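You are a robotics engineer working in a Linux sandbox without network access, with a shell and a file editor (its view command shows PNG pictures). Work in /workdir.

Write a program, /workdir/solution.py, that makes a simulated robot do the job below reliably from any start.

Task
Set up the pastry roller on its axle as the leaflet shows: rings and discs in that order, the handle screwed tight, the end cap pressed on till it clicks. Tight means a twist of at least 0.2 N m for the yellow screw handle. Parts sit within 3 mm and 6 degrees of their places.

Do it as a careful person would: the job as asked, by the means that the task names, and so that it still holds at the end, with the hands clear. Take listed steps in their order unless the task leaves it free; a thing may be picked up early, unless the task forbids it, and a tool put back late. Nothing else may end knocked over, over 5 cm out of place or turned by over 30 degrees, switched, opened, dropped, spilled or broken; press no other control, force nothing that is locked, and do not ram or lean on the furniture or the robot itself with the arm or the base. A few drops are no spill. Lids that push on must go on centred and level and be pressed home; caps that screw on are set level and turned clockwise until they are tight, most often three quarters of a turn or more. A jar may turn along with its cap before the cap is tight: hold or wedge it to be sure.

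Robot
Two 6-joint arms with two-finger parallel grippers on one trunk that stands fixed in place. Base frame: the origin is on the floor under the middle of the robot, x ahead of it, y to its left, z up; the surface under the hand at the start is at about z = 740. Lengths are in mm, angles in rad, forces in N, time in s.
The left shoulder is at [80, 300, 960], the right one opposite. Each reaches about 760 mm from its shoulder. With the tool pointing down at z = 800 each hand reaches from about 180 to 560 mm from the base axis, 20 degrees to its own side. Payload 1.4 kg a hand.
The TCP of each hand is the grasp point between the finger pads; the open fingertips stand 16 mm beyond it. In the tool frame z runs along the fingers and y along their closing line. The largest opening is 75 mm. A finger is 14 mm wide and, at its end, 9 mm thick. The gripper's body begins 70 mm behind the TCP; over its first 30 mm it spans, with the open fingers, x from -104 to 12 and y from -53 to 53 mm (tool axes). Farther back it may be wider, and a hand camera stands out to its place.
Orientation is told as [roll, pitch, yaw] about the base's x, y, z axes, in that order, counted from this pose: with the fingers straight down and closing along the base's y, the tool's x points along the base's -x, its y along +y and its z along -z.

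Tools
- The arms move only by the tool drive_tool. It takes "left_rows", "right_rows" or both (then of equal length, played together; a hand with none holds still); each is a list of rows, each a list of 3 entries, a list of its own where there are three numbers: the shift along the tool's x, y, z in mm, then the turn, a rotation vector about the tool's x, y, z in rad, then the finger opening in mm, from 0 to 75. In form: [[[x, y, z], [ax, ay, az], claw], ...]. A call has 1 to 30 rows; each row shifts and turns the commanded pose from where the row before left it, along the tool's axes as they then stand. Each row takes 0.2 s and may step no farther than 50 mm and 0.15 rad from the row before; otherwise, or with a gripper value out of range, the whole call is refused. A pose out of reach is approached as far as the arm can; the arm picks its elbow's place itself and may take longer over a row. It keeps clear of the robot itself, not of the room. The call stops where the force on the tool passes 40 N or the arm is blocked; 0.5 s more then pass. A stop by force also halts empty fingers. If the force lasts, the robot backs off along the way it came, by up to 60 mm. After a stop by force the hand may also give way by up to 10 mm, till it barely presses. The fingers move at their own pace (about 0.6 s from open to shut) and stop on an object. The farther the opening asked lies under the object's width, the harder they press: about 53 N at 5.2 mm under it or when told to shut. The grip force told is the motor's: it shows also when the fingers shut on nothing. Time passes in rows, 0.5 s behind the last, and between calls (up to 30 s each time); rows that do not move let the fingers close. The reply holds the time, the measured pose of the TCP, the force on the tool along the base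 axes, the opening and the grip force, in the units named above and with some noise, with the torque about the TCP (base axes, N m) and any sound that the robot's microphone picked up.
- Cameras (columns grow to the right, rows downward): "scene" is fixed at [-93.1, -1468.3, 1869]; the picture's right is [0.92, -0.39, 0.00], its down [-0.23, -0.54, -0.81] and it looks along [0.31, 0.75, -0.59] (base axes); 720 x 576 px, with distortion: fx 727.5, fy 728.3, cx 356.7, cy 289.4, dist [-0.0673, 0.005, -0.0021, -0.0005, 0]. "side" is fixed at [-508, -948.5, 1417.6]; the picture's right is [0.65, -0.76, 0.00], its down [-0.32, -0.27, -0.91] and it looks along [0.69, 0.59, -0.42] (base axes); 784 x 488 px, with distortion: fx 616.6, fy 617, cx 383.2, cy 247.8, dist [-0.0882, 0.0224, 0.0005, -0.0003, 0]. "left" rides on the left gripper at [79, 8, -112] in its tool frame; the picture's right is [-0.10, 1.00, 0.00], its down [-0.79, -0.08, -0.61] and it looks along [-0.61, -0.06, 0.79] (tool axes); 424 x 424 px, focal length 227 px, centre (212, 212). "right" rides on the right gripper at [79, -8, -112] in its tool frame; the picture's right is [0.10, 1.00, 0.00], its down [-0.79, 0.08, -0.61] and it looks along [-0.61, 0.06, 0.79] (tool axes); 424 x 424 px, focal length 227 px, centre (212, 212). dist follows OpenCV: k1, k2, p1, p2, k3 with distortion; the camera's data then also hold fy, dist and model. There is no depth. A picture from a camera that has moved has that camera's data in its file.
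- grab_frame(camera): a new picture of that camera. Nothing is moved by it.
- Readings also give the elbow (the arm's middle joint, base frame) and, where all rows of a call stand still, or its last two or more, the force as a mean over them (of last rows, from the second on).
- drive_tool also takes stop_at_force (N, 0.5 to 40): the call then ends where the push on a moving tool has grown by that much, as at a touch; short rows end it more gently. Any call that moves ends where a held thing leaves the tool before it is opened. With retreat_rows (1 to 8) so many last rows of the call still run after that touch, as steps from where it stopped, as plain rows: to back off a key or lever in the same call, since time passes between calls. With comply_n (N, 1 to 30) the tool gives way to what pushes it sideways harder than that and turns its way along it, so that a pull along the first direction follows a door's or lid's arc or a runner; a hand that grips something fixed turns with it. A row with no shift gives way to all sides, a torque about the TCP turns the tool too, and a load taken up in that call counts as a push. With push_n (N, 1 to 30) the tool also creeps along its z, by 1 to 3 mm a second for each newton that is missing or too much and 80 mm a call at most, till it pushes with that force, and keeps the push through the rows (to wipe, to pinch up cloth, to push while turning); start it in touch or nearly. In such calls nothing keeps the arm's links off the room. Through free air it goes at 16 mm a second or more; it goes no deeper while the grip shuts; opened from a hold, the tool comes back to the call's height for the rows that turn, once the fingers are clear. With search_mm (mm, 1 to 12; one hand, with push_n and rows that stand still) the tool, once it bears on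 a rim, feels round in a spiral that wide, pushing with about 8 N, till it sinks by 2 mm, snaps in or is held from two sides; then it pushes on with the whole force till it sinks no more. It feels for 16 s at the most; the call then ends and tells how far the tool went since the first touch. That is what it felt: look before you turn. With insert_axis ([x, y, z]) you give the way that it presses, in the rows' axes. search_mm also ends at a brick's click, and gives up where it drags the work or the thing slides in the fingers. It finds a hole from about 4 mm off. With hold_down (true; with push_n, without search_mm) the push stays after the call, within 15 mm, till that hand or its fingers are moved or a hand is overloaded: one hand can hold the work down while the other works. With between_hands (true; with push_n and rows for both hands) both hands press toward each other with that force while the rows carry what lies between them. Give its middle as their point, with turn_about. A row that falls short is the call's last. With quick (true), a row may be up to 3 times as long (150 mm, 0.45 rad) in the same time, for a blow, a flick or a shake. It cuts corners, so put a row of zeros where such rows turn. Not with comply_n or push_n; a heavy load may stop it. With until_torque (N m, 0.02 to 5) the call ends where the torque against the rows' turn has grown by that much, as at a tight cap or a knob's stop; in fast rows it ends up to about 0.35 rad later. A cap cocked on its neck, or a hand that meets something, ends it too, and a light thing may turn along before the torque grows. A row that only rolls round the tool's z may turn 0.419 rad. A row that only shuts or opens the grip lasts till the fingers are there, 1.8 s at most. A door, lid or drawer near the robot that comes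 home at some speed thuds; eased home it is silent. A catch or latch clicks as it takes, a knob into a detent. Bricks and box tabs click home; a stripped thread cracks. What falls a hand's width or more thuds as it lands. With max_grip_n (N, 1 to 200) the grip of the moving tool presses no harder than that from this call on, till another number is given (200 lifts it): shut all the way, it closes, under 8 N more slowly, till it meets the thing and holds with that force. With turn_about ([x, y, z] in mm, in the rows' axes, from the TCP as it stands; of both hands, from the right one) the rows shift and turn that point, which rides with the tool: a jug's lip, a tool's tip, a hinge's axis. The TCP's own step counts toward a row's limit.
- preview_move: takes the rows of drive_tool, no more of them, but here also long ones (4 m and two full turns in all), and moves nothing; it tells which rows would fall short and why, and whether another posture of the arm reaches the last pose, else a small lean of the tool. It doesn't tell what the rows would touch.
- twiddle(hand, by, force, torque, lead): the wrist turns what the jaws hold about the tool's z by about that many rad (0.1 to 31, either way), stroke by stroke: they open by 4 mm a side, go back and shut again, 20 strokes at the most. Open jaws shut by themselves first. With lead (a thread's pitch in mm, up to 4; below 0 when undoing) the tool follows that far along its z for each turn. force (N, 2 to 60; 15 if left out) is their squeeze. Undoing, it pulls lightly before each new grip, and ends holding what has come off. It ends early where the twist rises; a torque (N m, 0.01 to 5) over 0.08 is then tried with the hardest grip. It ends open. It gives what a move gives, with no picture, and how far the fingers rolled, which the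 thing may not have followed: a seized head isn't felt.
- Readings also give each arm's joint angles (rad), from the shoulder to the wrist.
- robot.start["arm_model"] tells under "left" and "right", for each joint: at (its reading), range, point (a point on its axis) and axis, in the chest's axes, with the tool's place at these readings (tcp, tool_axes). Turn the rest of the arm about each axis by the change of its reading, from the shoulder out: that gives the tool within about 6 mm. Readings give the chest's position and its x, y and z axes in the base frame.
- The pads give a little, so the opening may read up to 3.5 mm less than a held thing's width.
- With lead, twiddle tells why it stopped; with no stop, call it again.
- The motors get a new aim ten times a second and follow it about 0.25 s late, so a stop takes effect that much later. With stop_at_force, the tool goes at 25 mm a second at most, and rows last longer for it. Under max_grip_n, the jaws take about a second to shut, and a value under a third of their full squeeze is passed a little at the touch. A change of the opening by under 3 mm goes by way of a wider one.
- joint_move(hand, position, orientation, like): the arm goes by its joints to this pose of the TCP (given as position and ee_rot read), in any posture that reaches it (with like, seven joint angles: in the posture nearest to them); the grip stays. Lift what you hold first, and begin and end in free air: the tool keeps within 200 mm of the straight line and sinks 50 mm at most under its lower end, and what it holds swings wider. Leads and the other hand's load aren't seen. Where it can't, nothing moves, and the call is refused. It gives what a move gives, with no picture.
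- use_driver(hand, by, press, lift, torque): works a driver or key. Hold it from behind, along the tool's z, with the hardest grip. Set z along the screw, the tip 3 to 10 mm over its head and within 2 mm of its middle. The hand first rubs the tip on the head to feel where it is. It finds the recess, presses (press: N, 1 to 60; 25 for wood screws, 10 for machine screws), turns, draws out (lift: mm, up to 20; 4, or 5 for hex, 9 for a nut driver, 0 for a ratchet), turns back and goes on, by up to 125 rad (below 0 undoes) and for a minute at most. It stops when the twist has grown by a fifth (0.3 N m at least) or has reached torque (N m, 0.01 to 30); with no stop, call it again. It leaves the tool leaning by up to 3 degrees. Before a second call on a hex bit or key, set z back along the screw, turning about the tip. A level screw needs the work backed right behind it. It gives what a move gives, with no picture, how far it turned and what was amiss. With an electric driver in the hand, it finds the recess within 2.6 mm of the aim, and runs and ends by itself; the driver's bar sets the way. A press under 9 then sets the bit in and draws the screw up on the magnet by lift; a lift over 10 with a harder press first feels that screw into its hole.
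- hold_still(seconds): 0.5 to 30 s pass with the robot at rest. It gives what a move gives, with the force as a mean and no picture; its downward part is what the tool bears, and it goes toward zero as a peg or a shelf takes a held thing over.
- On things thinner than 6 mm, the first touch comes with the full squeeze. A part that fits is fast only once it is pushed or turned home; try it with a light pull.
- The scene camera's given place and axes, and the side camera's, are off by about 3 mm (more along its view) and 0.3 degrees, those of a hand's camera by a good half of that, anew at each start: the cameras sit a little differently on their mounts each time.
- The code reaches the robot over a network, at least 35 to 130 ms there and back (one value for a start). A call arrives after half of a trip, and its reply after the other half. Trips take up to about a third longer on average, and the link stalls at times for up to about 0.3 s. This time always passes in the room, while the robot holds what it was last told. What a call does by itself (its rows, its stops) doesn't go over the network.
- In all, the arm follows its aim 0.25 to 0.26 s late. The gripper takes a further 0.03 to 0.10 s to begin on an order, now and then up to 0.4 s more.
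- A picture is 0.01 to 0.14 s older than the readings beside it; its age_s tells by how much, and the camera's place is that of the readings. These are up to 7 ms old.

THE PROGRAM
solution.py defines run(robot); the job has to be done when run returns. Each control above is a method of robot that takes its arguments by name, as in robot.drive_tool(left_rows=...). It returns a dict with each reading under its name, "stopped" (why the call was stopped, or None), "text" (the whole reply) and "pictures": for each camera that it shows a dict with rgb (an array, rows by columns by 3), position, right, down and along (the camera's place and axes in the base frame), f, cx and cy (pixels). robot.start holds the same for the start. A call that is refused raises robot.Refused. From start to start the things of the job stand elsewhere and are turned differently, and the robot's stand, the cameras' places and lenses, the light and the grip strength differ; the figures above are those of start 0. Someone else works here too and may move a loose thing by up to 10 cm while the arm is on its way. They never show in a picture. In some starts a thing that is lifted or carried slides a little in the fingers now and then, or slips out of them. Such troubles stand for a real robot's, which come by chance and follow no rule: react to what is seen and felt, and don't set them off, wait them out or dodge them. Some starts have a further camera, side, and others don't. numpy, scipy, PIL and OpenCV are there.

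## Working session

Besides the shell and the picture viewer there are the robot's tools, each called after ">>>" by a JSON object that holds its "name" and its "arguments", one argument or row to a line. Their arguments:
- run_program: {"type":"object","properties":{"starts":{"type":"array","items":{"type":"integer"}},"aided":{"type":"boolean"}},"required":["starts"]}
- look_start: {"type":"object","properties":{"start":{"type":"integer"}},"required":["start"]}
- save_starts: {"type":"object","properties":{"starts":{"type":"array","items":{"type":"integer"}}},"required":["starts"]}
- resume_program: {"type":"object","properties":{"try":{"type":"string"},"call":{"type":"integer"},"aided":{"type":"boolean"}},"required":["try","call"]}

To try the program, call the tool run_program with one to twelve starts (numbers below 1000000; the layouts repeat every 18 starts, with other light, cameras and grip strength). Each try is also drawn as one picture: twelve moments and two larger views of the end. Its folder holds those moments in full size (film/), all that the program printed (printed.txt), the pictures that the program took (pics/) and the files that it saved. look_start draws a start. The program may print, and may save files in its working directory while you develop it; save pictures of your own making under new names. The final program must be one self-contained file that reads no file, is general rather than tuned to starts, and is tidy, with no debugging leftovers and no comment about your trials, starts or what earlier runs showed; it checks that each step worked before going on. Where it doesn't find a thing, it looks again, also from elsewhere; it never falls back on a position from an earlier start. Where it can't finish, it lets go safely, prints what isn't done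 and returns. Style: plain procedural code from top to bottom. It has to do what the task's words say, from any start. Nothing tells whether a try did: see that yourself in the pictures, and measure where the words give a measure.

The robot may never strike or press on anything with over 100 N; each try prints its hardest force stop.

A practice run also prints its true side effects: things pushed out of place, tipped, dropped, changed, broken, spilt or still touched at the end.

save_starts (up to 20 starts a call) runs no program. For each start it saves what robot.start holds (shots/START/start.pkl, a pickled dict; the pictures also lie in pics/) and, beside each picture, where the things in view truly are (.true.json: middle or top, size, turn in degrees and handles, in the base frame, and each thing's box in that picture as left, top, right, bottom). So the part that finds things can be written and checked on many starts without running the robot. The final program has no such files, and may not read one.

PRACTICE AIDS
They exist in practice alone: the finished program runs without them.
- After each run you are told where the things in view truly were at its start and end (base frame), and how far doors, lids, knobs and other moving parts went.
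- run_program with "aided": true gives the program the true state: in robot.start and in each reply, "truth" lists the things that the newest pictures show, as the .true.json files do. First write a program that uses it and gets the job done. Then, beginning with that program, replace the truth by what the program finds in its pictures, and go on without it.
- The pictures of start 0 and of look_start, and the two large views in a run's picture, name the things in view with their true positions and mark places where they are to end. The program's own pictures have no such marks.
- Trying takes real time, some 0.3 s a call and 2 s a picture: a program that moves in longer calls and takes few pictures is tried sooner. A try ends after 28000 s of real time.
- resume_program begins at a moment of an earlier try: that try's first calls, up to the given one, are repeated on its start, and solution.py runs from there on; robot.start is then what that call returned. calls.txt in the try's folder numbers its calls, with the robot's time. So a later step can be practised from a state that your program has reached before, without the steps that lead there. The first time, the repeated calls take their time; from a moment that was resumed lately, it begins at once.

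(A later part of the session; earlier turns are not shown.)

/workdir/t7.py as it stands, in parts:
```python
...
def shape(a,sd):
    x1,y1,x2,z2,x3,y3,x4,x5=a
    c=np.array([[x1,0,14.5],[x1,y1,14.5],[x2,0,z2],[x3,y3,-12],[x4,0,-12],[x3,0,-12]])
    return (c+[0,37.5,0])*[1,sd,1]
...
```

>>> {"name": "run_program", "arguments": {
  "starts": [196,197,198,199,201,202,203,205,206,209,210,218],
  "aided": false
}}

```text
start 196: the program ran to its end; ended at 813 s after 405 calls; force stops 0; side effects: none; picture: runs/045_start196/film.png
truly, at the start (base frame, mm): white guide ring middle [413.0, -333.0, 761.0], turned -103.0 degrees; yellow fluted disc middle [367.0, -146.0, 761.0], turned -103.0 degrees; orange ribbed ring middle [303.0, -360.0, 754.0], turned 142.0 degrees; yellow fluted disc middle [432.0, -249.0, 761.0], turned -103.0 degrees; green dotted ring middle [432.0, -548.0, 753.0], turned -39.0 degrees; yellow fluted disc middle [496.0, -352.0, 761.0], turned -103.0 degrees; blue grooved ring middle [455.0, -104.0, 753.0], turned -151.0 degrees; yellow fluted disc middle [348.0, -230.0, 761.0], turned -103.0 degrees; white guide ring middle [534.0, -184.0, 761.0], turned -103.0 degrees; yellow screw handle middle [581.0, -573.0, 772.0], turned -38.0 degrees; black end cap middle [620.0, -292.0, 749.0], turned 104.0 degrees; clear gift box middle [383.0, 228.0, 758.0], turned -90.0 degrees; roller axle middle [388.0, -482.0, 844.0], turned -90.0 degrees; wooden peg board middle [432.0, -249.0, 751.0], turned -103.0 degrees; red divider strip middle [517.0, 323.0, 760.0], turned -90.0 degrees; yellow pineapple cookie middle [326.0, 76.0, 757.0], turned -90.0 degrees
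truly, at the end (base frame, mm): white guide ring middle [388.0, -482.0, 923.0], turned -160.0 degrees; yellow fluted disc middle [388.0, -482.0, 913.0], turned -178.0 degrees; orange ribbed ring middle [388.0, -482.0, 843.0], turned -147.0 degrees; yellow fluted disc middle [388.0, -482.0, 829.0], turned -154.0 degrees; green dotted ring middle [388.0, -482.0, 871.0], turned -38.0 degrees; yellow fluted disc middle [388.0, -482.0, 857.0], turned -167.0 degrees; blue grooved ring middle [388.0, -482.0, 899.0], turned 110.0 degrees; yellow fluted disc middle [388.0, -482.0, 885.0], turned -137.0 degrees; white guide ring middle [388.0, -482.0, 819.0], turned -158.0 degrees; yellow screw handle middle [388.0, -482.0, 960.0], turned -30.0 degrees; black end cap middle [388.0, -482.0, 993.0], turned 74.0 degrees; roller axle middle [388.0, -482.0, 844.0], turned -93.0 degrees; clear gift box middle [383.0, 228.0, 758.0], turned -90.0 degrees; wooden peg board middle [431.0, -249.0, 751.0], turned -103.0 degrees; red divider strip middle [517.0, 323.0, 760.0], turned -90.0 degrees
The roller is set up.

start 197: the program ran to its end; ended at 1003 s after 456 calls; force stops 0; side effects: none; picture: runs/045_start197/film.png
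truly, at the start (base frame, mm): white guide ring middle [386.0, 85.0, 761.0], turned -44.0 degrees; yellow fluted disc middle [202.0, 142.0, 761.0], turned -44.0 degrees; orange ribbed ring middle [381.0, 349.0, 749.0], turned -57.0 degrees; yellow fluted disc middle [324.0, 144.0, 761.0], turned -44.0 degrees; green dotted ring middle [217.0, 309.0, 749.0], turned 146.0 degrees; yellow fluted disc middle [445.0, 147.0, 761.0], turned -44.0 degrees; blue grooved ring middle [538.0, 111.0, 749.0], turned -91.0 degrees; yellow fluted disc middle [264.0, 82.0, 761.0], turned -44.0 degrees; white guide ring middle [321.0, 266.0, 761.0], turned -44.0 degrees; yellow screw handle middle [573.0, -65.0, 772.0], turned 124.0 degrees; black end cap middle [409.0, 285.0, 749.0], turned 23.0 degrees; yellow pineapple cookie middle [233.0, 460.0, 757.0], turned -45.0 degrees; brown cocoa cookie middle [140.0, 366.0, 757.0], turned -45.0 degrees; roller axle middle [438.0, -31.0, 844.0], turned -45.0 degrees; yellow pineapple cookie middle [140.0, 460.0, 757.0], turned -45.0 degrees; yellow pineapple cookie middle [93.0, 320.0, 757.0], turned -45.0 degrees
truly, at the end (base frame, mm): white guide ring middle [438.0, -31.0, 923.0], turned -58.0 degrees; yellow fluted disc middle [438.0, -31.0, 913.0], turned -89.0 degrees; orange ribbed ring middle [438.0, -31.0, 843.0], turned -118.0 degrees; yellow fluted disc middle [438.0, -31.0, 829.0], turned -79.0 degrees; green dotted ring middle [439.0, -31.0, 871.0], turned 112.0 degrees; yellow fluted disc middle [439.0, -31.0, 885.0], turned -91.0 degrees; blue grooved ring middle [439.0, -31.0, 899.0], turned -114.0 degrees; yellow fluted disc middle [438.0, -31.0, 857.0], turned 2.0 degrees; white guide ring middle [438.0, -31.0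, 819.0], turned -66.0 degrees; yellow screw handle middle [438.0, -31.0, 960.0], turned 127.0 degrees; black end cap middle [438.0, -31.0, 992.0], turned -16.0 degrees; yellow pineapple cookie middle [233.0, 460.0, 757.0], turned -45.0 degrees; brown cocoa cookie middle [187.0, 506.0, 757.0], turned -45.0 degrees; yellow pineapple cookie middle [140.0, 460.0, 757.0], turned -45.0 degrees; brown cocoa cookie middle [140.0, 366.0, 757.0], turned -45.0 degrees; white sugar cookie middle [93.0, 413.0, 757.0], turned -45.0 degrees
The roller is set up.

start 198: the program ran to its end; ended at 795 s after 414 calls; force stops 0; side effects: none; picture: runs/045_start198/film.png
truly, at the start (base frame, mm): white guide ring middle [401.0, -313.0, 761.0], turned -94.0 degrees; yellow fluted disc middle [328.0, -135.0, 761.0], turned -94.0 degrees; orange ribbed ring middle [521.0, -450.0, 749.0], turned -167.0 degrees; yellow fluted disc middle [407.0, -227.0, 761.0], turned -94.0 degrees; green dotted ring middle [475.0, -41.0, 749.0], turned 1.0 degrees; yellow fluted disc middle [487.0, -320.0, 761.0], turned -94.0 degrees; blue grooved ring middle [320.0, -406.0, 749.0], turned 18.0 degrees; yellow fluted disc middle [322.0, -221.0, 761.0], turned -94.0 degrees; white guide ring middle [500.0, -148.0, 761.0], turned -94.0 degrees; yellow screw handle middle [624.0, -367.0, 772.0], turned 151.0 degrees; black end cap middle [489.0, -537.0, 749.0], turned -15.0 degrees; clear gift box middle [383.0, 278.0, 758.0], turned -90.0 degrees; roller axle middle [388.0, -432.0, 844.0], turned -90.0 degrees; yellow pineapple cookie middle [326.0, 126.0, 757.0], turned -90.0 degrees; wooden peg board middle [407.0, -227.0, 751.0], turned -94.0 degrees; brown cocoa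 cookie middle [392.0, 126.0, 757.0], turned -90.0 degrees
truly, at the end (base frame, mm): white guide ring middle [388.0, -432.0, 923.0], turned -147.0 degrees; yellow fluted disc middle [388.0, -432.0, 913.0], turned -163.0 degrees; orange ribbed ring middle [388.0, -432.0, 843.0], turned -154.0 degrees; yellow fluted disc middle [388.0, -432.0, 857.0], turned -89.0 degrees; green dotted ring middle [388.0, -432.0, 871.0], turned -48.0 degrees; yellow fluted disc middle [388.0, -432.0, 885.0], turned -74.0 degrees; blue grooved ring middle [388.0, -432.0, 899.0], turned 12.0 degrees; yellow fluted disc middle [388.0, -432.0, 829.0], turned -162.0 degrees; white guide ring middle [388.0, -432.0, 819.0], turned -136.0 degrees; yellow screw handle middle [388.0, -432.0, 960.0], turned 137.0 degrees; black end cap middle [388.0, -432.0, 992.0], turned -38.0 degrees; roller axle middle [388.0, -432.0, 844.0], turned -93.0 degrees; clear gift box middle [383.0, 278.0, 758.0], turned -90.0 degrees; red divider strip middle [517.0, 373.0, 760.0], turned -90.0 degrees
The roller is set up.

start 199: the program ran to its end; ended at 1001 s after 467 calls; force stops 0; side effects: none; picture: runs/045_start199/film.png
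truly, at the start (base frame, mm): white guide ring middle [414.0, 55.0, 761.0], turned -41.0 degrees; yellow fluted disc middle [228.0, 104.0, 761.0], turned -41.0 degrees; orange ribbed ring middle [443.0, 287.0, 749.0], turned 53.0 degrees; yellow fluted disc middle [349.0, 111.0, 761.0], turned -41.0 degrees; green dotted ring middle [336.0, -60.0, 754.0], turned -30.0 degrees; yellow fluted disc middle [471.0, 119.0, 761.0], turned -41.0 degrees; blue grooved ring middle [528.0, 233.0, 749.0], turned -140.0 degrees; yellow fluted disc middle [292.0, 47.0, 761.0], turned -41.0 degrees; white guide ring middle [341.0, 233.0, 761.0], turned -41.0 degrees; yellow screw handle middle [588.0, 70.0, 772.0], turned -118.0 degrees; black end cap middle [660.0, 45.0, 749.0], turned 178.0 degrees; roller axle middle [474.0, -66.0, 844.0], turned -45.0 degrees; wooden peg board middle [349.0, 111.0, 751.0], turned -41.0 degrees; brown cocoa cookie middle [175.0, 331.0, 757.0], turned -45.0 degrees; yellow pineapple cookie middle [269.0, 424.0, 757.0], turned -45.0 degrees; yellow pineapple cookie middle [129.0, 284.0, 757.0], turned -45.0 degrees
truly, at the end (base frame, mm): white guide ring middle [474.0, -66.0, 819.0], turned -59.0 degrees; yellow fluted disc middle [474.0, -66.0, 829.0], turned -170.0 degrees; orange ribbed ring middle [474.0, -66.0, 843.0], turned 10.0 degrees; yellow fluted disc middle [474.0, -66.0, 857.0], turned -66.0 degrees; green dotted ring middle [474.0, -66.0, 871.0], turned -12.0 degrees; yellow fluted disc middle [474.0, -66.0, 913.0], turned -88.0 degrees; blue grooved ring middle [474.0, -66.0, 899.0], turned 161.0 degrees; yellow fluted disc middle [474.0, -66.0, 885.0], turned 7.0 degrees; white guide ring middle [473.0, -66.0, 923.0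], turned -80.0 degrees; yellow screw handle middle [474.0, -66.0, 960.0], turned -87.0 degrees; black end cap middle [474.0, -66.0, 993.0], turned 160.0 degrees; brown cocoa cookie middle [222.0, 471.0, 757.0], turned -45.0 degrees; yellow pineapple cookie middle [175.0, 424.0, 757.0], turned -45.0 degrees; yellow pineapple cookie middle [269.0, 424.0, 757.0], turned -45.0 degrees; white sugar cookie middle [129.0, 378.0, 757.0], turned -45.0 degrees; brown cocoa cookie middle [175.0, 331.0, 757.0], turned -45.0 degrees
The roller is set up.

start 201: the program ran to its end; ended at 981 s after 442 calls; force stops 0; side effects: none; picture: runs/045_start201/film.png
truly, at the start (base frame, mm): white guide ring middle [442.0, 25.0, 761.0], turned -48.0 degrees; yellow fluted disc middle [263.0, 96.0, 761.0], turned -48.0 degrees; orange ribbed ring middle [519.0, -25.0, 749.0], turned -25.0 degrees; yellow fluted disc middle [385.0, 89.0, 761.0], turned -48.0 degrees; green dotted ring middle [670.0, 55.0, 749.0], turned -82.0 degrees; yellow fluted disc middle [506.0, 82.0, 761.0], turned -48.0 degrees; blue grooved ring middle [400.0, -78.0, 754.0], turned -55.0 degrees; yellow fluted disc middle [321.0, 32.0, 761.0], turned -48.0 degrees; white guide ring middle [392.0, 211.0, 761.0], turned -48.0 degrees; yellow screw handle middle [578.0, -156.0, 772.0], turned -90.0 degrees; black end cap middle [513.0, -210.0, 749.0], turned -32.0 degrees; wooden peg board middle [385.0, 89.0, 751.0], turned -48.0 degrees; yellow pineapple cookie middle [164.0, 249.0, 757.0], turned -45.0 degrees; brown cocoa cookie middle [211.0, 296.0, 757.0], turned -45.0 degrees; brown cocoa cookie middle [117.0, 202.0, 757.0], turned -45.0 degrees; long cookie tray middle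 [187.0, 319.0, 744.0], turned -45.0 degrees
truly, at the end (base frame, mm): white guide ring middle [509.0, -102.0, 923.0], turned -69.0 degrees; yellow fluted disc middle [509.0, -102.0, 885.0], turned -136.0 degrees; orange ribbed ring middle [509.0, -102.0, 843.0], turned 26.0 degrees; yellow fluted disc middle [509.0, -102.0, 857.0], turned -84.0 degrees; green dotted ring middle [509.0, -102.0, 871.0], turned -94.0 degrees; yellow fluted disc middle [509.0, -102.0, 913.0], turned -89.0 degrees; blue grooved ring middle [509.0, -102.0, 899.0], turned -17.0 degrees; yellow fluted disc middle [509.0, -102.0, 829.0], turned -84.0 degrees; white guide ring middle [509.0, -102.0, 819.0], turned -74.0 degrees; yellow screw handle middle [509.0, -102.0, 960.0], turned -124.0 degrees; black end cap middle [509.0, -102.0, 992.0], turned -19.0 degrees; brown cocoa cookie middle [257.0, 436.0, 757.0], turned -45.0 degrees; yellow pineapple cookie middle [211.0, 389.0, 757.0], turned -45.0 degrees; yellow pineapple cookie middle [304.0, 389.0, 757.0], turned -45.0 degrees; white sugar cookie middle [164.0, 342.0, 757.0], turned -45.0 degrees; leaflet middle [275.0, 696.0, 873.0], turned -45.0 degrees
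The roller is set up.

start 202: the program ran to its end; ended at 908 s after 430 calls; force stops 0; side effects: none; picture: runs/045_start202/film.png
truly, at the start (base frame, mm): white guide ring middle [436.0, 2.0, 761.0], turned -91.0 degrees; yellow fluted disc middle [352.0, 175.0, 761.0], turned -91.0 degrees; orange ribbed ring middle [614.0, -83.0, 749.0], turned 44.0 degrees; yellow fluted disc middle [437.0, 88.0, 761.0], turned -91.0 degrees; green dotted ring middle [584.0, 94.0, 749.0], turned -162.0 degrees; yellow fluted disc middle [522.0, 1.0, 761.0], turned -91.0 degrees; blue grooved ring middle [604.0, 187.0, 749.0], turned -92.0 degrees; yellow fluted disc middle [351.0, 89.0, 761.0], turned -91.0 degrees; white guide ring middle [524.0, 173.0, 761.0], turned -91.0 degrees; yellow screw handle middle [270.0, 23.0, 772.0], turned 89.0 degrees; black end cap middle [472.0, -199.0, 749.0], turned 97.0 degrees; roller axle middle [388.0, -132.0, 844.0], turned -90.0 degrees; wooden peg board middle [437.0, 88.0, 751.0], turned -91.0 degrees; brown cocoa cookie middle [326.0, 360.0, 757.0], turned -90.0 degrees; yellow pineapple cookie middle [392.0, 360.0, 757.0], turned -90.0 degrees; brown cocoa cookie middle [458.0, 360.0, 757.0], turned -90.0 degrees
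truly, at the end (base frame, mm): white guide ring middle [388.0, -132.0, 819.0], turned -105.0 degrees; yellow fluted disc middle [388.0, -132.0, 857.0], turned -108.0 degrees; orange ribbed ring middle [388.0, -132.0, 843.0], turned 50.0 degrees; yellow fluted disc middle [388.0, -132.0, 913.0], turned -131.0 degrees; green dotted ring middle [388.0, -132.0, 871.0], turned 152.0 degrees; yellow fluted disc middle [388.0, -132.0, 829.0], turned -109.0 degrees; blue grooved ring middle [388.0, -132.0, 899.0], turned -137.0 degrees; yellow fluted disc middle [388.0, -132.0, 885.0], turned -101.0 degrees; white guide ring middle [388.0, -132.0, 923.0], turned -111.0 degrees; yellow screw handle middle [388.0, -132.0, 960.0], turned 89.0 degrees; black end cap middle [388.0, -132.0, 993.0], turned 100.0 degrees; yellow pineapple cookie middle [326.0, 426.0, 757.0], turned -90.0 degrees; brown cocoa cookie middle [326.0, 360.0, 757.0], turned -90.0 degrees; brown cocoa cookie middle [392.0, 426.0, 757.0], turned -90.0 degrees; yellow pineapple cookie middle [392.0, 360.0, 757.0], turned -90.0 degrees; clear gift box middle [383.0, 578.0, 758.0], turned -90.0 degrees
The roller is set up.

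start 203: the program ran to its end; ended at 999 s after 459 calls; force stops 0; side effects: none; picture: runs/045_start203/film.png
truly, at the start (base frame, mm): white guide ring middle [427.0, 0.0, 761.0], turned -45.0 degrees; yellow fluted disc middle [244.0, 61.0, 761.0], turned -45.0 degrees; orange ribbed ring middle [449.0, -141.0, 749.0], turned -163.0 degrees; yellow fluted disc middle [366.0, 61.0, 761.0], turned -45.0 degrees; green dotted ring middle [672.0, -44.0, 749.0], turned 24.0 degrees; yellow fluted disc middle [487.0, 61.0, 761.0], turned -45.0 degrees; blue grooved ring middle [564.0, 22.0, 749.0], turned 110.0 degrees; yellow fluted disc middle [305.0, 0.0, 761.0], turned -45.0 degrees; white guide ring middle [365.0, 183.0, 761.0], turned -45.0 degrees; yellow screw handle middle [599.0, -91.0, 772.0], turned -43.0 degrees; black end cap middle [547.0, 220.0, 749.0], turned -137.0 degrees; wooden peg board middle [366.0, 61.0, 751.0], turned -45.0 degrees; roller axle middle [509.0, -102.0, 844.0], turned -45.0 degrees; yellow pineapple cookie middle [164.0, 249.0, 757.0], turned -45.0 degrees; brown cocoa cookie middle [211.0, 296.0, 757.0], turned -45.0 degrees; brown cocoa cookie middle [117.0, 202.0, 757.0], turned -45.0 degrees
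truly, at the end (base frame, mm): white guide ring middle [509.0, -102.0, 923.0], turned -62.0 degrees; yellow fluted disc middle [509.0, -102.0, 829.0], turned -114.0 degrees; orange ribbed ring middle [509.0, -102.0, 843.0], turned -174.0 degrees; yellow fluted disc middle [509.0, -102.0, 913.0], turned -63.0 degrees; green dotted ring middle [509.0, -102.0, 871.0], turned 44.0 degrees; yellow fluted disc middle [509.0, -102.0, 885.0], turned -92.0 degrees; blue grooved ring middle [509.0, -102.0, 899.0], turned 93.0 degrees; yellow fluted disc middle [509.0, -101.0, 857.0], turned -95.0 degrees; white guide ring middle [509.0, -102.0, 819.0], turned -110.0 degrees; yellow screw handle middle [509.0, -102.0, 960.0], turned -109.0 degrees; black end cap middle [509.0, -102.0, 992.0], turned -169.0 degrees; brown cocoa cookie middle [257.0, 436.0, 757.0], turned -45.0 degrees; yellow pineapple cookie middle [211.0, 389.0, 757.0], turned -45.0 degrees; yellow pineapple cookie middle [304.0, 389.0, 757.0], turned -45.0 degrees; white sugar cookie middle [164.0, 342.0, 757.0], turned -45.0 degrees; brown cocoa cookie middle [211.0, 296.0, 757.0], turned -45.0 degrees
The roller is set up.

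start 205: the program ran to its end; ended at 1112 s after 558 calls; force stops 0; side effects: none; picture: runs/045_start205/film.png
truly, at the start (base frame, mm): white guide ring middle [479.0, -29.0, 761.0], turned -48.0 degrees; yellow fluted disc middle [300.0, 41.0, 761.0], turned -48.0 degrees; orange ribbed ring middle [710.0, -29.0, 749.0], turned 80.0 degrees; yellow fluted disc middle [421.0, 35.0, 761.0], turned -48.0 degrees; green dotted ring middle [581.0, -67.0, 749.0], turned 28.0 degrees; yellow fluted disc middle [542.0, 28.0, 761.0], turned -48.0 degrees; blue grooved ring middle [286.0, 166.0, 749.0], turned -138.0 degrees; yellow fluted disc middle [357.0, -23.0, 761.0], turned -48.0 degrees; white guide ring middle [427.0, 156.0, 761.0], turned -48.0 degrees; yellow screw handle middle [564.0, 201.0, 772.0], turned -72.0 degrees; black end cap middle [523.0, -252.0, 749.0], turned -42.0 degrees; brown cocoa cookie middle [153.0, 167.0, 757.0], turned -45.0 degrees; yellow pineapple cookie middle [199.0, 214.0, 757.0], turned -45.0 degrees; brown cocoa cookie middle [246.0, 260.0, 757.0], turned -45.0 degrees; wooden peg board middle [421.0, 35.0, 751.0], turned -48.0 degrees; yellow pineapple cookie middle [106.0, 214.0, 757.0], turned -45.0 degrees
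truly, at the end (base frame, mm): white guide ring middle [544.0, -137.0, 819.0], turned -33.0 degrees; yellow fluted disc middle [544.0, -137.0, 857.0], turned -116.0 degrees; orange ribbed ring middle [544.0, -137.0, 843.0], turned 60.0 degrees; yellow fluted disc middle [544.0, -137.0, 885.0], turned -86.0 degrees; green dotted ring middle [544.0, -137.0, 871.0], turned 32.0 degrees; yellow fluted disc middle [544.0, -137.0, 913.0], turned -26.0 degrees; blue grooved ring middle [544.0, -137.0, 899.0], turned 177.0 degrees; yellow fluted disc middle [544.0, -137.0, 829.0], turned -47.0 degrees; white guide ring middle [544.0, -137.0, 923.0], turned -71.0 degrees; yellow screw handle middle [544.0, -137.0, 960.0], turned -61.0 degrees; black end cap middle [544.0, -137.0, 993.0], turned -34.0 degrees; leaflet middle [310.0, 661.0, 873.0], turned -45.0 degrees; brown cocoa cookie middle [293.0, 400.0, 757.0], turned -45.0 degrees; yellow pineapple cookie middle [246.0, 354.0, 757.0], turned -45.0 degrees; red divider strip middle [113.0, 570.0, 760.0], turned -45.0 degrees; red divider strip middle [89.0, 546.0, 760.0], turned -45.0 degrees
The roller is set up.

start 206: the program ran to its end; ended at 957 s after 438 calls; force stops 0; side effects: none; picture: runs/045_start206/film.png
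truly, at the start (base frame, mm): white guide ring middle [450.0, 92.0, 761.0], turned -45.0 degrees; yellow fluted disc middle [267.0, 153.0, 761.0], turned -45.0 degrees; orange ribbed ring middle [622.0, 185.0, 749.0], turned -73.0 degrees; yellow fluted disc middle [389.0, 153.0, 761.0], turned -45.0 degrees; green dotted ring middle [411.0, -30.0, 753.0], turned -168.0 degrees; yellow fluted disc middle [511.0, 153.0, 761.0], turned -45.0 degrees; blue grooved ring middle [305.0, 8.0, 749.0], turned -108.0 degrees; yellow fluted disc middle [328.0, 92.0, 761.0], turned -45.0 degrees; white guide ring middle [389.0, 274.0, 761.0], turned -45.0 degrees; yellow screw handle middle [603.0, -45.0, 772.0], turned 76.0 degrees; black end cap middle [509.0, 308.0, 749.0], turned 41.0 degrees; wooden peg board middle [389.0, 153.0, 751.0], turned -45.0 degrees; roller axle middle [509.0, -31.0, 844.0], turned -45.0 degrees; yellow pineapple cookie middle [164.0, 320.0, 757.0], turned -45.0 degrees; brown cocoa cookie middle [117.0, 273.0, 757.0], turned -45.0 degrees; brown cocoa cookie middle [211.0, 366.0, 757.0], turned -45.0 degrees
truly, at the end (base frame, mm): white guide ring middle [509.0, -31.0, 819.0], turned -61.0 degrees; yellow fluted disc middle [509.0, -31.0, 857.0], turned -108.0 degrees; orange ribbed ring middle [509.0, -31.0, 843.0], turned -105.0 degrees; yellow fluted disc middle [509.0, -31.0, 829.0], turned -80.0 degrees; green dotted ring middle [509.0, -31.0, 871.0], turned -147.0 degrees; yellow fluted disc middle [509.0, -31.0, 913.0], turned -86.0 degrees; blue grooved ring middle [509.0, -31.0, 899.0], turned -131.0 degrees; yellow fluted disc middle [509.0, -31.0, 885.0], turned -82.0 degrees; white guide ring middle [509.0, -31.0, 923.0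], turned -83.0 degrees; yellow screw handle middle [509.0, -31.0, 960.0], turned 146.0 degrees; black end cap middle [509.0, -31.0, 993.0], turned 35.0 degrees; yellow pineapple cookie middle [211.0, 460.0, 757.0], turned -45.0 degrees; white sugar cookie middle [164.0, 413.0, 757.0], turned -45.0 degrees; brown cocoa cookie middle [257.0, 506.0, 757.0], turned -45.0 degrees; brown cocoa cookie middle [211.0, 366.0, 757.0], turned -45.0 degrees; yellow pineapple cookie middle [304.0, 460.0, 757.0], turned -45.0 degrees
The roller is set up.

start 209: the program ran to its end; ended at 986 s after 466 calls; force stops 0; side effects: none; picture: runs/045_start209/film.png
truly, at the start (base frame, mm): white guide ring middle [450.0, 21.0, 761.0], turned -45.0 degrees; yellow fluted disc middle [267.0, 82.0, 761.0], turned -45.0 degrees; orange ribbed ring middle [489.0, 210.0, 749.0], turned -66.0 degrees; yellow fluted disc middle [389.0, 82.0, 761.0], turned -45.0 degrees; green dotted ring middle [555.0, 155.0, 749.0], turned 2.0 degrees; yellow fluted disc middle [510.0, 82.0, 761.0], turned -45.0 degrees; blue grooved ring middle [350.0, -89.0, 749.0], turned 22.0 degrees; yellow fluted disc middle [328.0, 21.0, 761.0], turned -45.0 degrees; white guide ring middle [389.0, 204.0, 761.0], turned -45.0 degrees; yellow screw handle middle [563.0, 25.0, 772.0], turned 10.0 degrees; black end cap middle [633.0, 37.0, 749.0], turned -66.0 degrees; wooden peg board middle [389.0, 82.0, 751.0], turned -45.0 degrees; yellow pineapple cookie middle [164.0, 249.0, 757.0], turned -45.0 degrees; brown cocoa cookie middle [211.0, 296.0, 757.0], turned -45.0 degrees; brown cocoa cookie middle [117.0, 202.0, 757.0], turned -45.0 degrees; roller axle middle [509.0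, -102.0, 844.0], turned -45.0 degrees
truly, at the end (base frame, mm): white guide ring middle [508.0, -101.0, 923.0], turned -27.0 degrees; yellow fluted disc middle [509.0, -102.0, 829.0], turned -113.0 degrees; orange ribbed ring middle [509.0, -102.0, 843.0], turned -125.0 degrees; yellow fluted disc middle [509.0, -102.0, 885.0], turned -52.0 degrees; green dotted ring middle [509.0, -102.0, 871.0], turned -54.0 degrees; yellow fluted disc middle [509.0, -102.0, 913.0], turned -22.0 degrees; blue grooved ring middle [509.0, -102.0, 899.0], turned 0.0 degrees; yellow fluted disc middle [509.0, -101.0, 857.0], turned -83.0 degrees; white guide ring middle [509.0, -102.0, 819.0], turned -68.0 degrees; yellow screw handle middle [509.0, -102.0, 960.0], turned 82.0 degrees; black end cap middle [509.0, -102.0, 992.0], turned -62.0 degrees; brown cocoa cookie middle [257.0, 436.0, 757.0], turned -45.0 degrees; yellow pineapple cookie middle [211.0, 389.0, 757.0], turned -45.0 degrees; yellow pineapple cookie middle [304.0, 389.0, 757.0], turned -45.0 degrees; leaflet middle [275.0, 696.0, 873.0], turned -45.0 degrees; white sugar cookie middle [164.0, 342.0, 757.0], turned -45.0 degrees
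The roller is set up.

start 210: the program ran to its end; ended at 976 s after 448 calls; force stops 0; side effects: none; picture: runs/045_start210/film.png
truly, at the start (base frame, mm): white guide ring middle [414.0, 127.0, 761.0], turned -45.0 degrees; yellow fluted disc middle [232.0, 188.0, 761.0], turned -45.0 degrees; orange ribbed ring middle [610.0, 38.0, 749.0], turned -37.0 degrees; yellow fluted disc middle [354.0, 188.0, 761.0], turned -45.0 degrees; green dotted ring middle [547.0, 216.0, 749.0], turned 65.0 degrees; yellow fluted disc middle [475.0, 188.0, 761.0], turned -45.0 degrees; blue grooved ring middle [307.0, 376.0, 749.0], turned -148.0 degrees; yellow fluted disc middle [293.0, 127.0, 761.0], turned -45.0 degrees; white guide ring middle [354.0, 310.0, 761.0], turned -45.0 degrees; yellow screw handle middle [523.0, 79.0, 772.0], turned -8.0 degrees; black end cap middle [523.0, 287.0, 749.0], turned 162.0 degrees; brown cocoa cookie middle [175.0, 402.0, 757.0], turned -45.0 degrees; wooden peg board middle [354.0, 188.0, 751.0], turned -45.0 degrees; yellow pineapple cookie middle [129.0, 355.0, 757.0], turned -45.0 degrees; roller axle middle [474.0, 4.0, 844.0], turned -45.0 degrees; long cookie tray middle [152.0, 425.0, 744.0], turned -45.0 degrees
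truly, at the end (base frame, mm): white guide ring middle [474.0, 4.0, 923.0], turned -58.0 degrees; yellow fluted disc middle [474.0, 4.0, 857.0], turned -160.0 degrees; orange ribbed ring middle [474.0, 4.0, 843.0], turned -54.0 degrees; yellow fluted disc middle [474.0, 4.0, 885.0], turned -65.0 degrees; green dotted ring middle [474.0, 4.0, 871.0], turned 33.0 degrees; yellow fluted disc middle [474.0, 4.0, 913.0], turned -82.0 degrees; blue grooved ring middle [474.0, 4.0, 899.0], turned -155.0 degrees; yellow fluted disc middle [474.0, 4.0, 829.0], turned -77.0 degrees; white guide ring middle [474.0, 4.0, 819.0], turned -77.0 degrees; yellow screw handle middle [474.0, 4.0, 960.0], turned 20.0 degrees; black end cap middle [474.0, 4.0, 993.0], turned 131.0 degrees; yellow pineapple cookie middle [175.0, 495.0, 757.0], turned -45.0 degrees; yellow pineapple cookie middle [269.0, 495.0, 757.0], turned -45.0 degrees; brown cocoa cookie middle [175.0, 402.0, 757.0], turned -45.0 degrees; brown cocoa cookie middle [222.0, 542.0, 757.0], turned -45.0 degrees; white sugar cookie middle [129.0, 448.0, 757.0], turned -45.0 degrees
The roller is set up.

start 218: the program ran to its end; ended at 1172 s after 559 calls; force stops 0; side effects: none; picture: runs/045_start218/film.png
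truly, at the start (base frame, mm): white guide ring middle [455.0, -4.0, 761.0], turned -40.0 degrees; yellow fluted disc middle [268.0, 42.0, 761.0], turned -40.0 degrees; orange ribbed ring middle [716.0, -43.0, 749.0], turned -180.0 degrees; yellow fluted disc middle [389.0, 52.0, 761.0], turned -40.0 degrees; green dotted ring middle [631.0, -115.0, 749.0], turned -90.0 degrees; yellow fluted disc middle [510.0, 62.0, 761.0], turned -40.0 degrees; blue grooved ring middle [520.0, 187.0, 749.0], turned -17.0 degrees; yellow fluted disc middle [333.0, -14.0, 761.0], turned -40.0 degrees; white guide ring middle [380.0, 173.0, 761.0], turned -40.0 degrees; yellow screw handle middle [416.0, 293.0, 772.0], turned 58.0 degrees; black end cap middle [513.0, -174.0, 749.0], turned -75.0 degrees; wooden peg board middle [389.0, 52.0, 751.0], turned -40.0 degrees; roller axle middle [509.0, -102.0, 844.0], turned -45.0 degrees; yellow pineapple cookie middle [164.0, 249.0, 757.0], turned -45.0 degrees; brown cocoa cookie middle [211.0, 296.0, 757.0], turned -45.0 degrees; brown cocoa cookie middle [117.0, 202.0, 757.0], turned -45.0 degrees
truly, at the end (base frame, mm): white guide ring middle [509.0, -101.0, 819.0], turned -25.0 degrees; yellow fluted disc middle [509.0, -101.0, 885.0], turned -112.0 degrees; orange ribbed ring middle [509.0, -101.0, 843.0], turned -177.0 degrees; yellow fluted disc middle [509.0, -101.0, 857.0], turned -50.0 degrees; green dotted ring middle [509.0, -101.0, 871.0], turned -66.0 degrees; yellow fluted disc middle [509.0, -101.0, 913.0], turned -89.0 degrees; blue grooved ring middle [509.0, -101.0, 899.0], turned -38.0 degrees; yellow fluted disc middle [509.0, -101.0, 829.0], turned -83.0 degrees; white guide ring middle [509.0, -101.0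, 923.0], turned -83.0 degrees; yellow screw handle middle [509.0, -102.0, 960.0], turned -9.0 degrees; black end cap middle [509.0, -102.0, 993.0], turned -137.0 degrees; brown cocoa cookie middle [257.0, 436.0, 757.0], turned -45.0 degrees; yellow pineapple cookie middle [211.0, 389.0, 757.0], turned -45.0 degrees; yellow pineapple cookie middle [304.0, 389.0, 757.0], turned -45.0 degrees; white sugar cookie middle [164.0, 342.0, 757.0], turned -45.0 degrees; leaflet middle [275.0, 696.0, 873.0], turned -45.0 degrees
The roller is set up.
```

```bash
cd /workdir && cmp solution.py final_043.py && cmp solution.py runs/045_start218/solution.py && echo "solution.py is the tested file"; for d in runs/044_* runs/045_*; do echo $d $(ls $d/pics | grep -E "(scene|side).png" | grep -vE "^00[0-9]_" | tr '\n' ' '); done; grep -il "thud" runs/04[45]_*/*.txt
```

```text
solution.py is the tested file
runs/044_start185
runs/044_start186
runs/044_start187 044_scene.png 045_side.png
runs/044_start188
runs/044_start189
runs/044_start190 043_scene.png 044_side.png
runs/044_start191
runs/044_start192
runs/044_start193
runs/044_start194
runs/044_start195
runs/044_start200
runs/045_start196
runs/045_start197 334_scene.png 335_side.png
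runs/045_start198
runs/045_start199
runs/045_start201
runs/045_start202
runs/045_start203
runs/045_start205 040_scene.png 041_side.png
runs/045_start206
runs/045_start209
runs/045_start210
runs/045_start218
```

View /workdir/runs/045_start218/film.png

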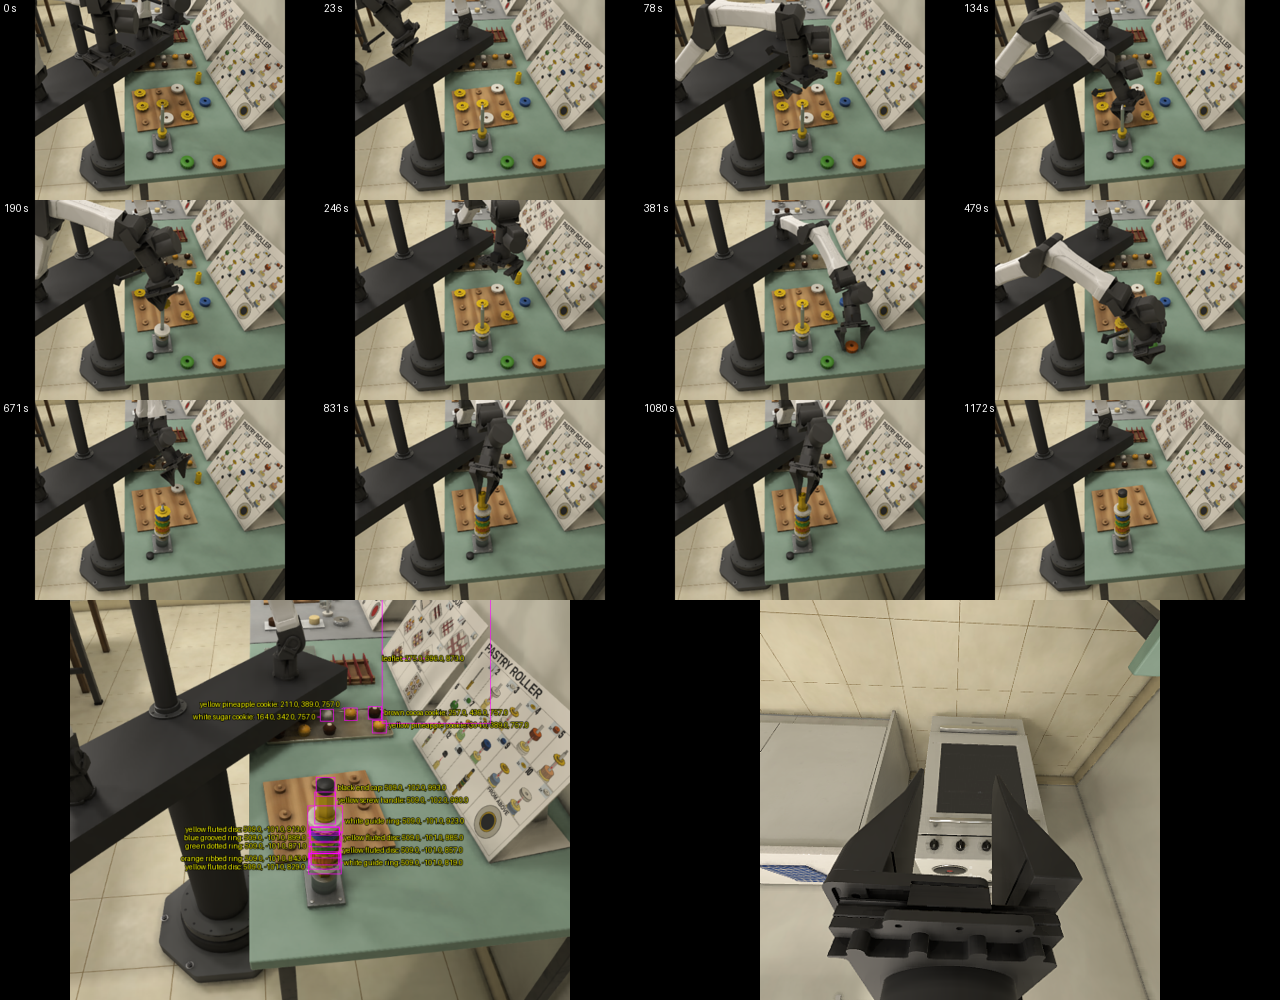

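```bash
cd /workdir && cmp solution.py final_043.py && echo same && wc -l solution.py && python3 -c "import ast;ast.parse(open('solution.py').read());print('ok')" && ls runs/045_start197 && cat runs/045_start197/printed.txt | tail -30 && ls runs/045_start197/pics | grep png | sed -n '1,400p' | tr '\n' ' '
```

```text
same
1962 solution.py
ok
calls.txt
film
film.png
pics
printed.txt
solution.py
The roller is set up.
000_left.png 000_right.png 000_scene.png 000_side.png 001_scene.png 006_right.png 008_right.png 011_right.png 013_right.png 016_right.png 020_right.png 023_right.png 026_right.png 029_right.png 032_right.png 035_right.png 039_right.png 042_right.png 050_right.png 052_right.png 055_right.png 066_right.png 069_right.png 076_right.png 079_right.png 081_right.png 090_right.png 095_left.png 098_left.png 100_left.png 104_left.png 107_left.png 109_left.png 111_left.png 114_left.png 117_left.png 120_left.png 122_left.png 124_left.png 127_left.png 134_left.png 136_left.png 138_left.png 148_left.png 151_left.png 159_left.png 161_left.png 163_left.png 172_left.png 176_left.png 185_left.png 187_left.png 189_left.png 197_left.png 203_left.png 205_left.png 208_left.png 216_left.png 218_left.png 226_left.png 228_left.png 230_left.png 239_left.png 242_left.png 249_left.png 251_left.png 253_left.png 263_left.png 265_left.png 272_left.png 275_left.png 277_left.png 284_left.png 290_left.png 292_left.png 295_left.png 302_left.png 304_left.png 311_left.png 314_left.png 316_left.png 323_left.png 328_right.png 330_right.png 334_scene.png 335_side.png 337_right.png 339_right.png 347_right.png 349_right.png 351_right.png 359_right.png 473_right.png 478_left.png 485_left.png 487_left.png 489_left.png 498_left.png 
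```

```bash
cd /workdir && grep -n -i -E "open\(|\.load|truth|debug|start [0-9]|trial|run [0-9]|imwrite|save" solution.py | head -30; echo ---; grep -n "print(" solution.py; echo ---; sed -n 1,80p solution.py
```

```text
---
1950:            print(f"The {hand} arm stays where it is: {trouble}.")
1959:        print("The roller is set up.")
1961:        print(f"Not finished: {trouble}. Still to go on: {', '.join(NAMES[kind] for kind in world['wanted'])}.")
---
"""Set up the pastry roller: rings and discs on the axle, handle screwed tight, end cap clicked on.

Lengths are in mm and angles in rad, in the robot's base frame.
"""
from contextlib import suppress

import cv2
import numpy as np
from scipy.optimize import least_squares

TABLE_Z = 740.0
ORDER = ["white", "disc", "orange", "disc", "green", "disc", "blue", "disc", "white"]
NAMES = {"white": "white guide ring", "disc": "fluted disc", "orange": "orange ring", "green": "green ring",
         "blue": "blue ring", "handle": "screw handle", "cap": "end cap"}
HEIGHT = {"white": 10, "disc": 10, "orange": 18, "green": 18, "blue": 18, "handle": 64, "cap": 17.5}
RADIUS = {"white": 28, "disc": 26.5, "orange": 24, "green": 24, "blue": 24, "handle": 17, "cap": 14}
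BOARD_HALF, BOARD_TOP, PEG_PITCH, PEG_SEAT = 122.0, 8.0, 86.0, 16.0
AXLE_SEAT, AXLE_TIP, SPIGOT = 74.0, 201.0, 7.0
TIGHT = 0.35  # N m: the twist that the handle must bear, with a margin over the 0.2 asked for
LEAFLET_LEAN = 0.57
PLATE = np.array([35.5, 45.5, 6.5])  # half depth, half width and height of the plate under the axle

UP = np.array([0.0, 0.0, 1.0])
DOWN = np.diag([-1.0, 1.0, -1.0])
SIDE = {"left": 1, "right": -1}

arms = {}
world = {}


class Unfinished(Exception):
    """The job cannot be taken any further."""


# ---------------------------------------------------------------- geometry

def norm(v):
    return np.sqrt((v * v).sum(-1))


def wrap(angle, period=2 * np.pi):
    return (angle + period / 2) % period - period / 2


def rotation(vector):
    return cv2.Rodrigues(np.asarray(vector, float))[0]


def rotation_vector(R):
    skew = (R[..., [2, 0, 1], [1, 2, 0]] - R[..., [1, 2, 0], [2, 0, 1]]) / 2
    angle = np.arctan2(norm(skew), (np.trace(R, axis1=-2, axis2=-1) - 1) / 2)
    return skew / np.sinc(angle / np.pi)[..., None]


def about(axis, angle):
    """Rotation matrices about base axis 0, 1 or 2."""
    i, j = (axis + 1) % 3, (axis + 2) % 3
    R = np.zeros(np.shape(angle) + (3, 3))
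    R[..., axis, axis] = 1
    R[..., i, i] = R[..., j, j] = np.cos(angle)
    R[..., j, i] = np.sin(angle)
    R[..., i, j] = -np.sin(angle)
    return R


def turned(R, v):
    return np.einsum("...ij,...j->...i", R, v)


def attitude(yaw, tilt):
    """Tool axes with a level closing line and the fingers leaning by tilt toward the heading yaw."""
    return about(2, yaw) @ about(1, -tilt) @ DOWN


def yaw_and_tilt(R):
    yaw = np.arctan2(-R[0, 1], R[1, 1])
    return yaw, np.arctan2(R[0, 2] * np.cos(yaw) + R[1, 2] * np.sin(yaw), -R[2, 2])


def heading(yaw):
```

View /workdir/runs/045_start197/film.png

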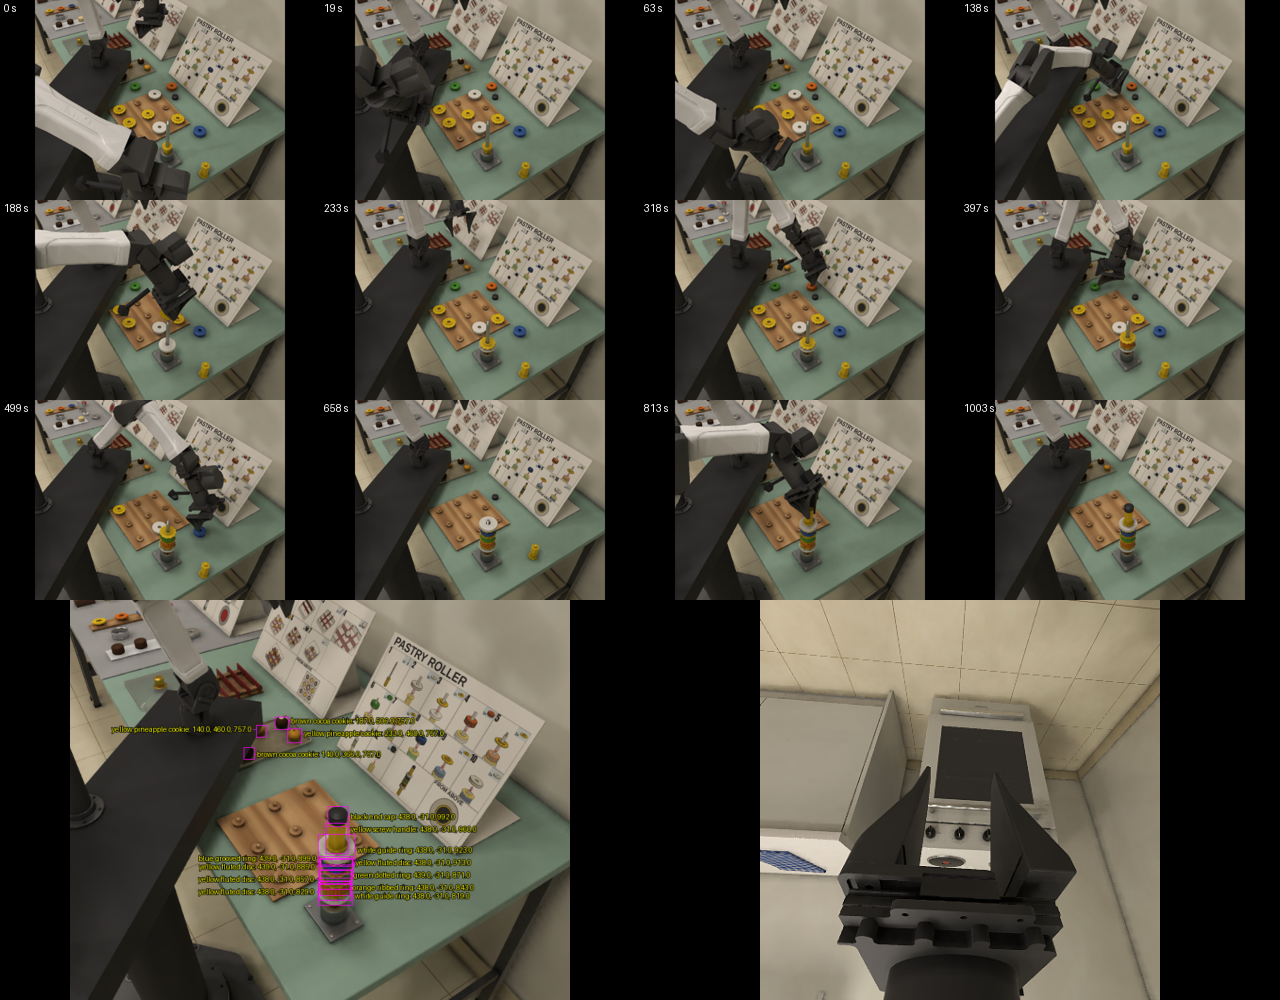

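```bash
cd /workdir && python3 - <<'E'
import cv2, numpy as np
d='runs/045_start197/pics/'
def L(n,h=420):
    im=cv2.imread(d+n); s=h/im.shape[0]; im=cv2.resize(im,None,fx=s,fy=s); cv2.putText(im,n,(5,20),0,0.6,(0,0,255),2); return im
r1=np.hstack([L(n) for n in ['328_right.png','330_right.png','337_right.png','339_right.png']])
r2=np.hstack([L(n,576) for n in ['001_scene.png','334_scene.png']])
W=max(r1.shape[1],r2.shape[1])
pad=lambda r: np.pad(r,((0,0),(0,W-r.shape[1]),(0,0)))
cv2.imwrite('check_197_search.png',np.vstack([pad(r1),pad(r2)]))
E
sed -n 324,345p runs/045_start197/calls.txt | cut -c1-220
```

```text
324 710.1 s drive_tool
325 711.2 s drive_tool
326 715.8 s drive_tool
327 716.5 s drive_tool
328 717.3 s drive_tool
329 718.1 s drive_tool
330 719.3 s drive_tool
331 723.9 s drive_tool
332 724.8 s drive_tool
333 726.0 s drive_tool
334 730.6 s drive_tool
335 731.8 s drive_tool
336 736.6 s drive_tool
337 737.6 s drive_tool
338 738.7 s drive_tool
339 743.1 s drive_tool
340 744.3 s drive_tool
341 749.2 s drive_tool
342 750.1 s drive_tool
343 751.3 s drive_tool
344 755.9 s drive_tool
345 757.1 s drive_tool
```

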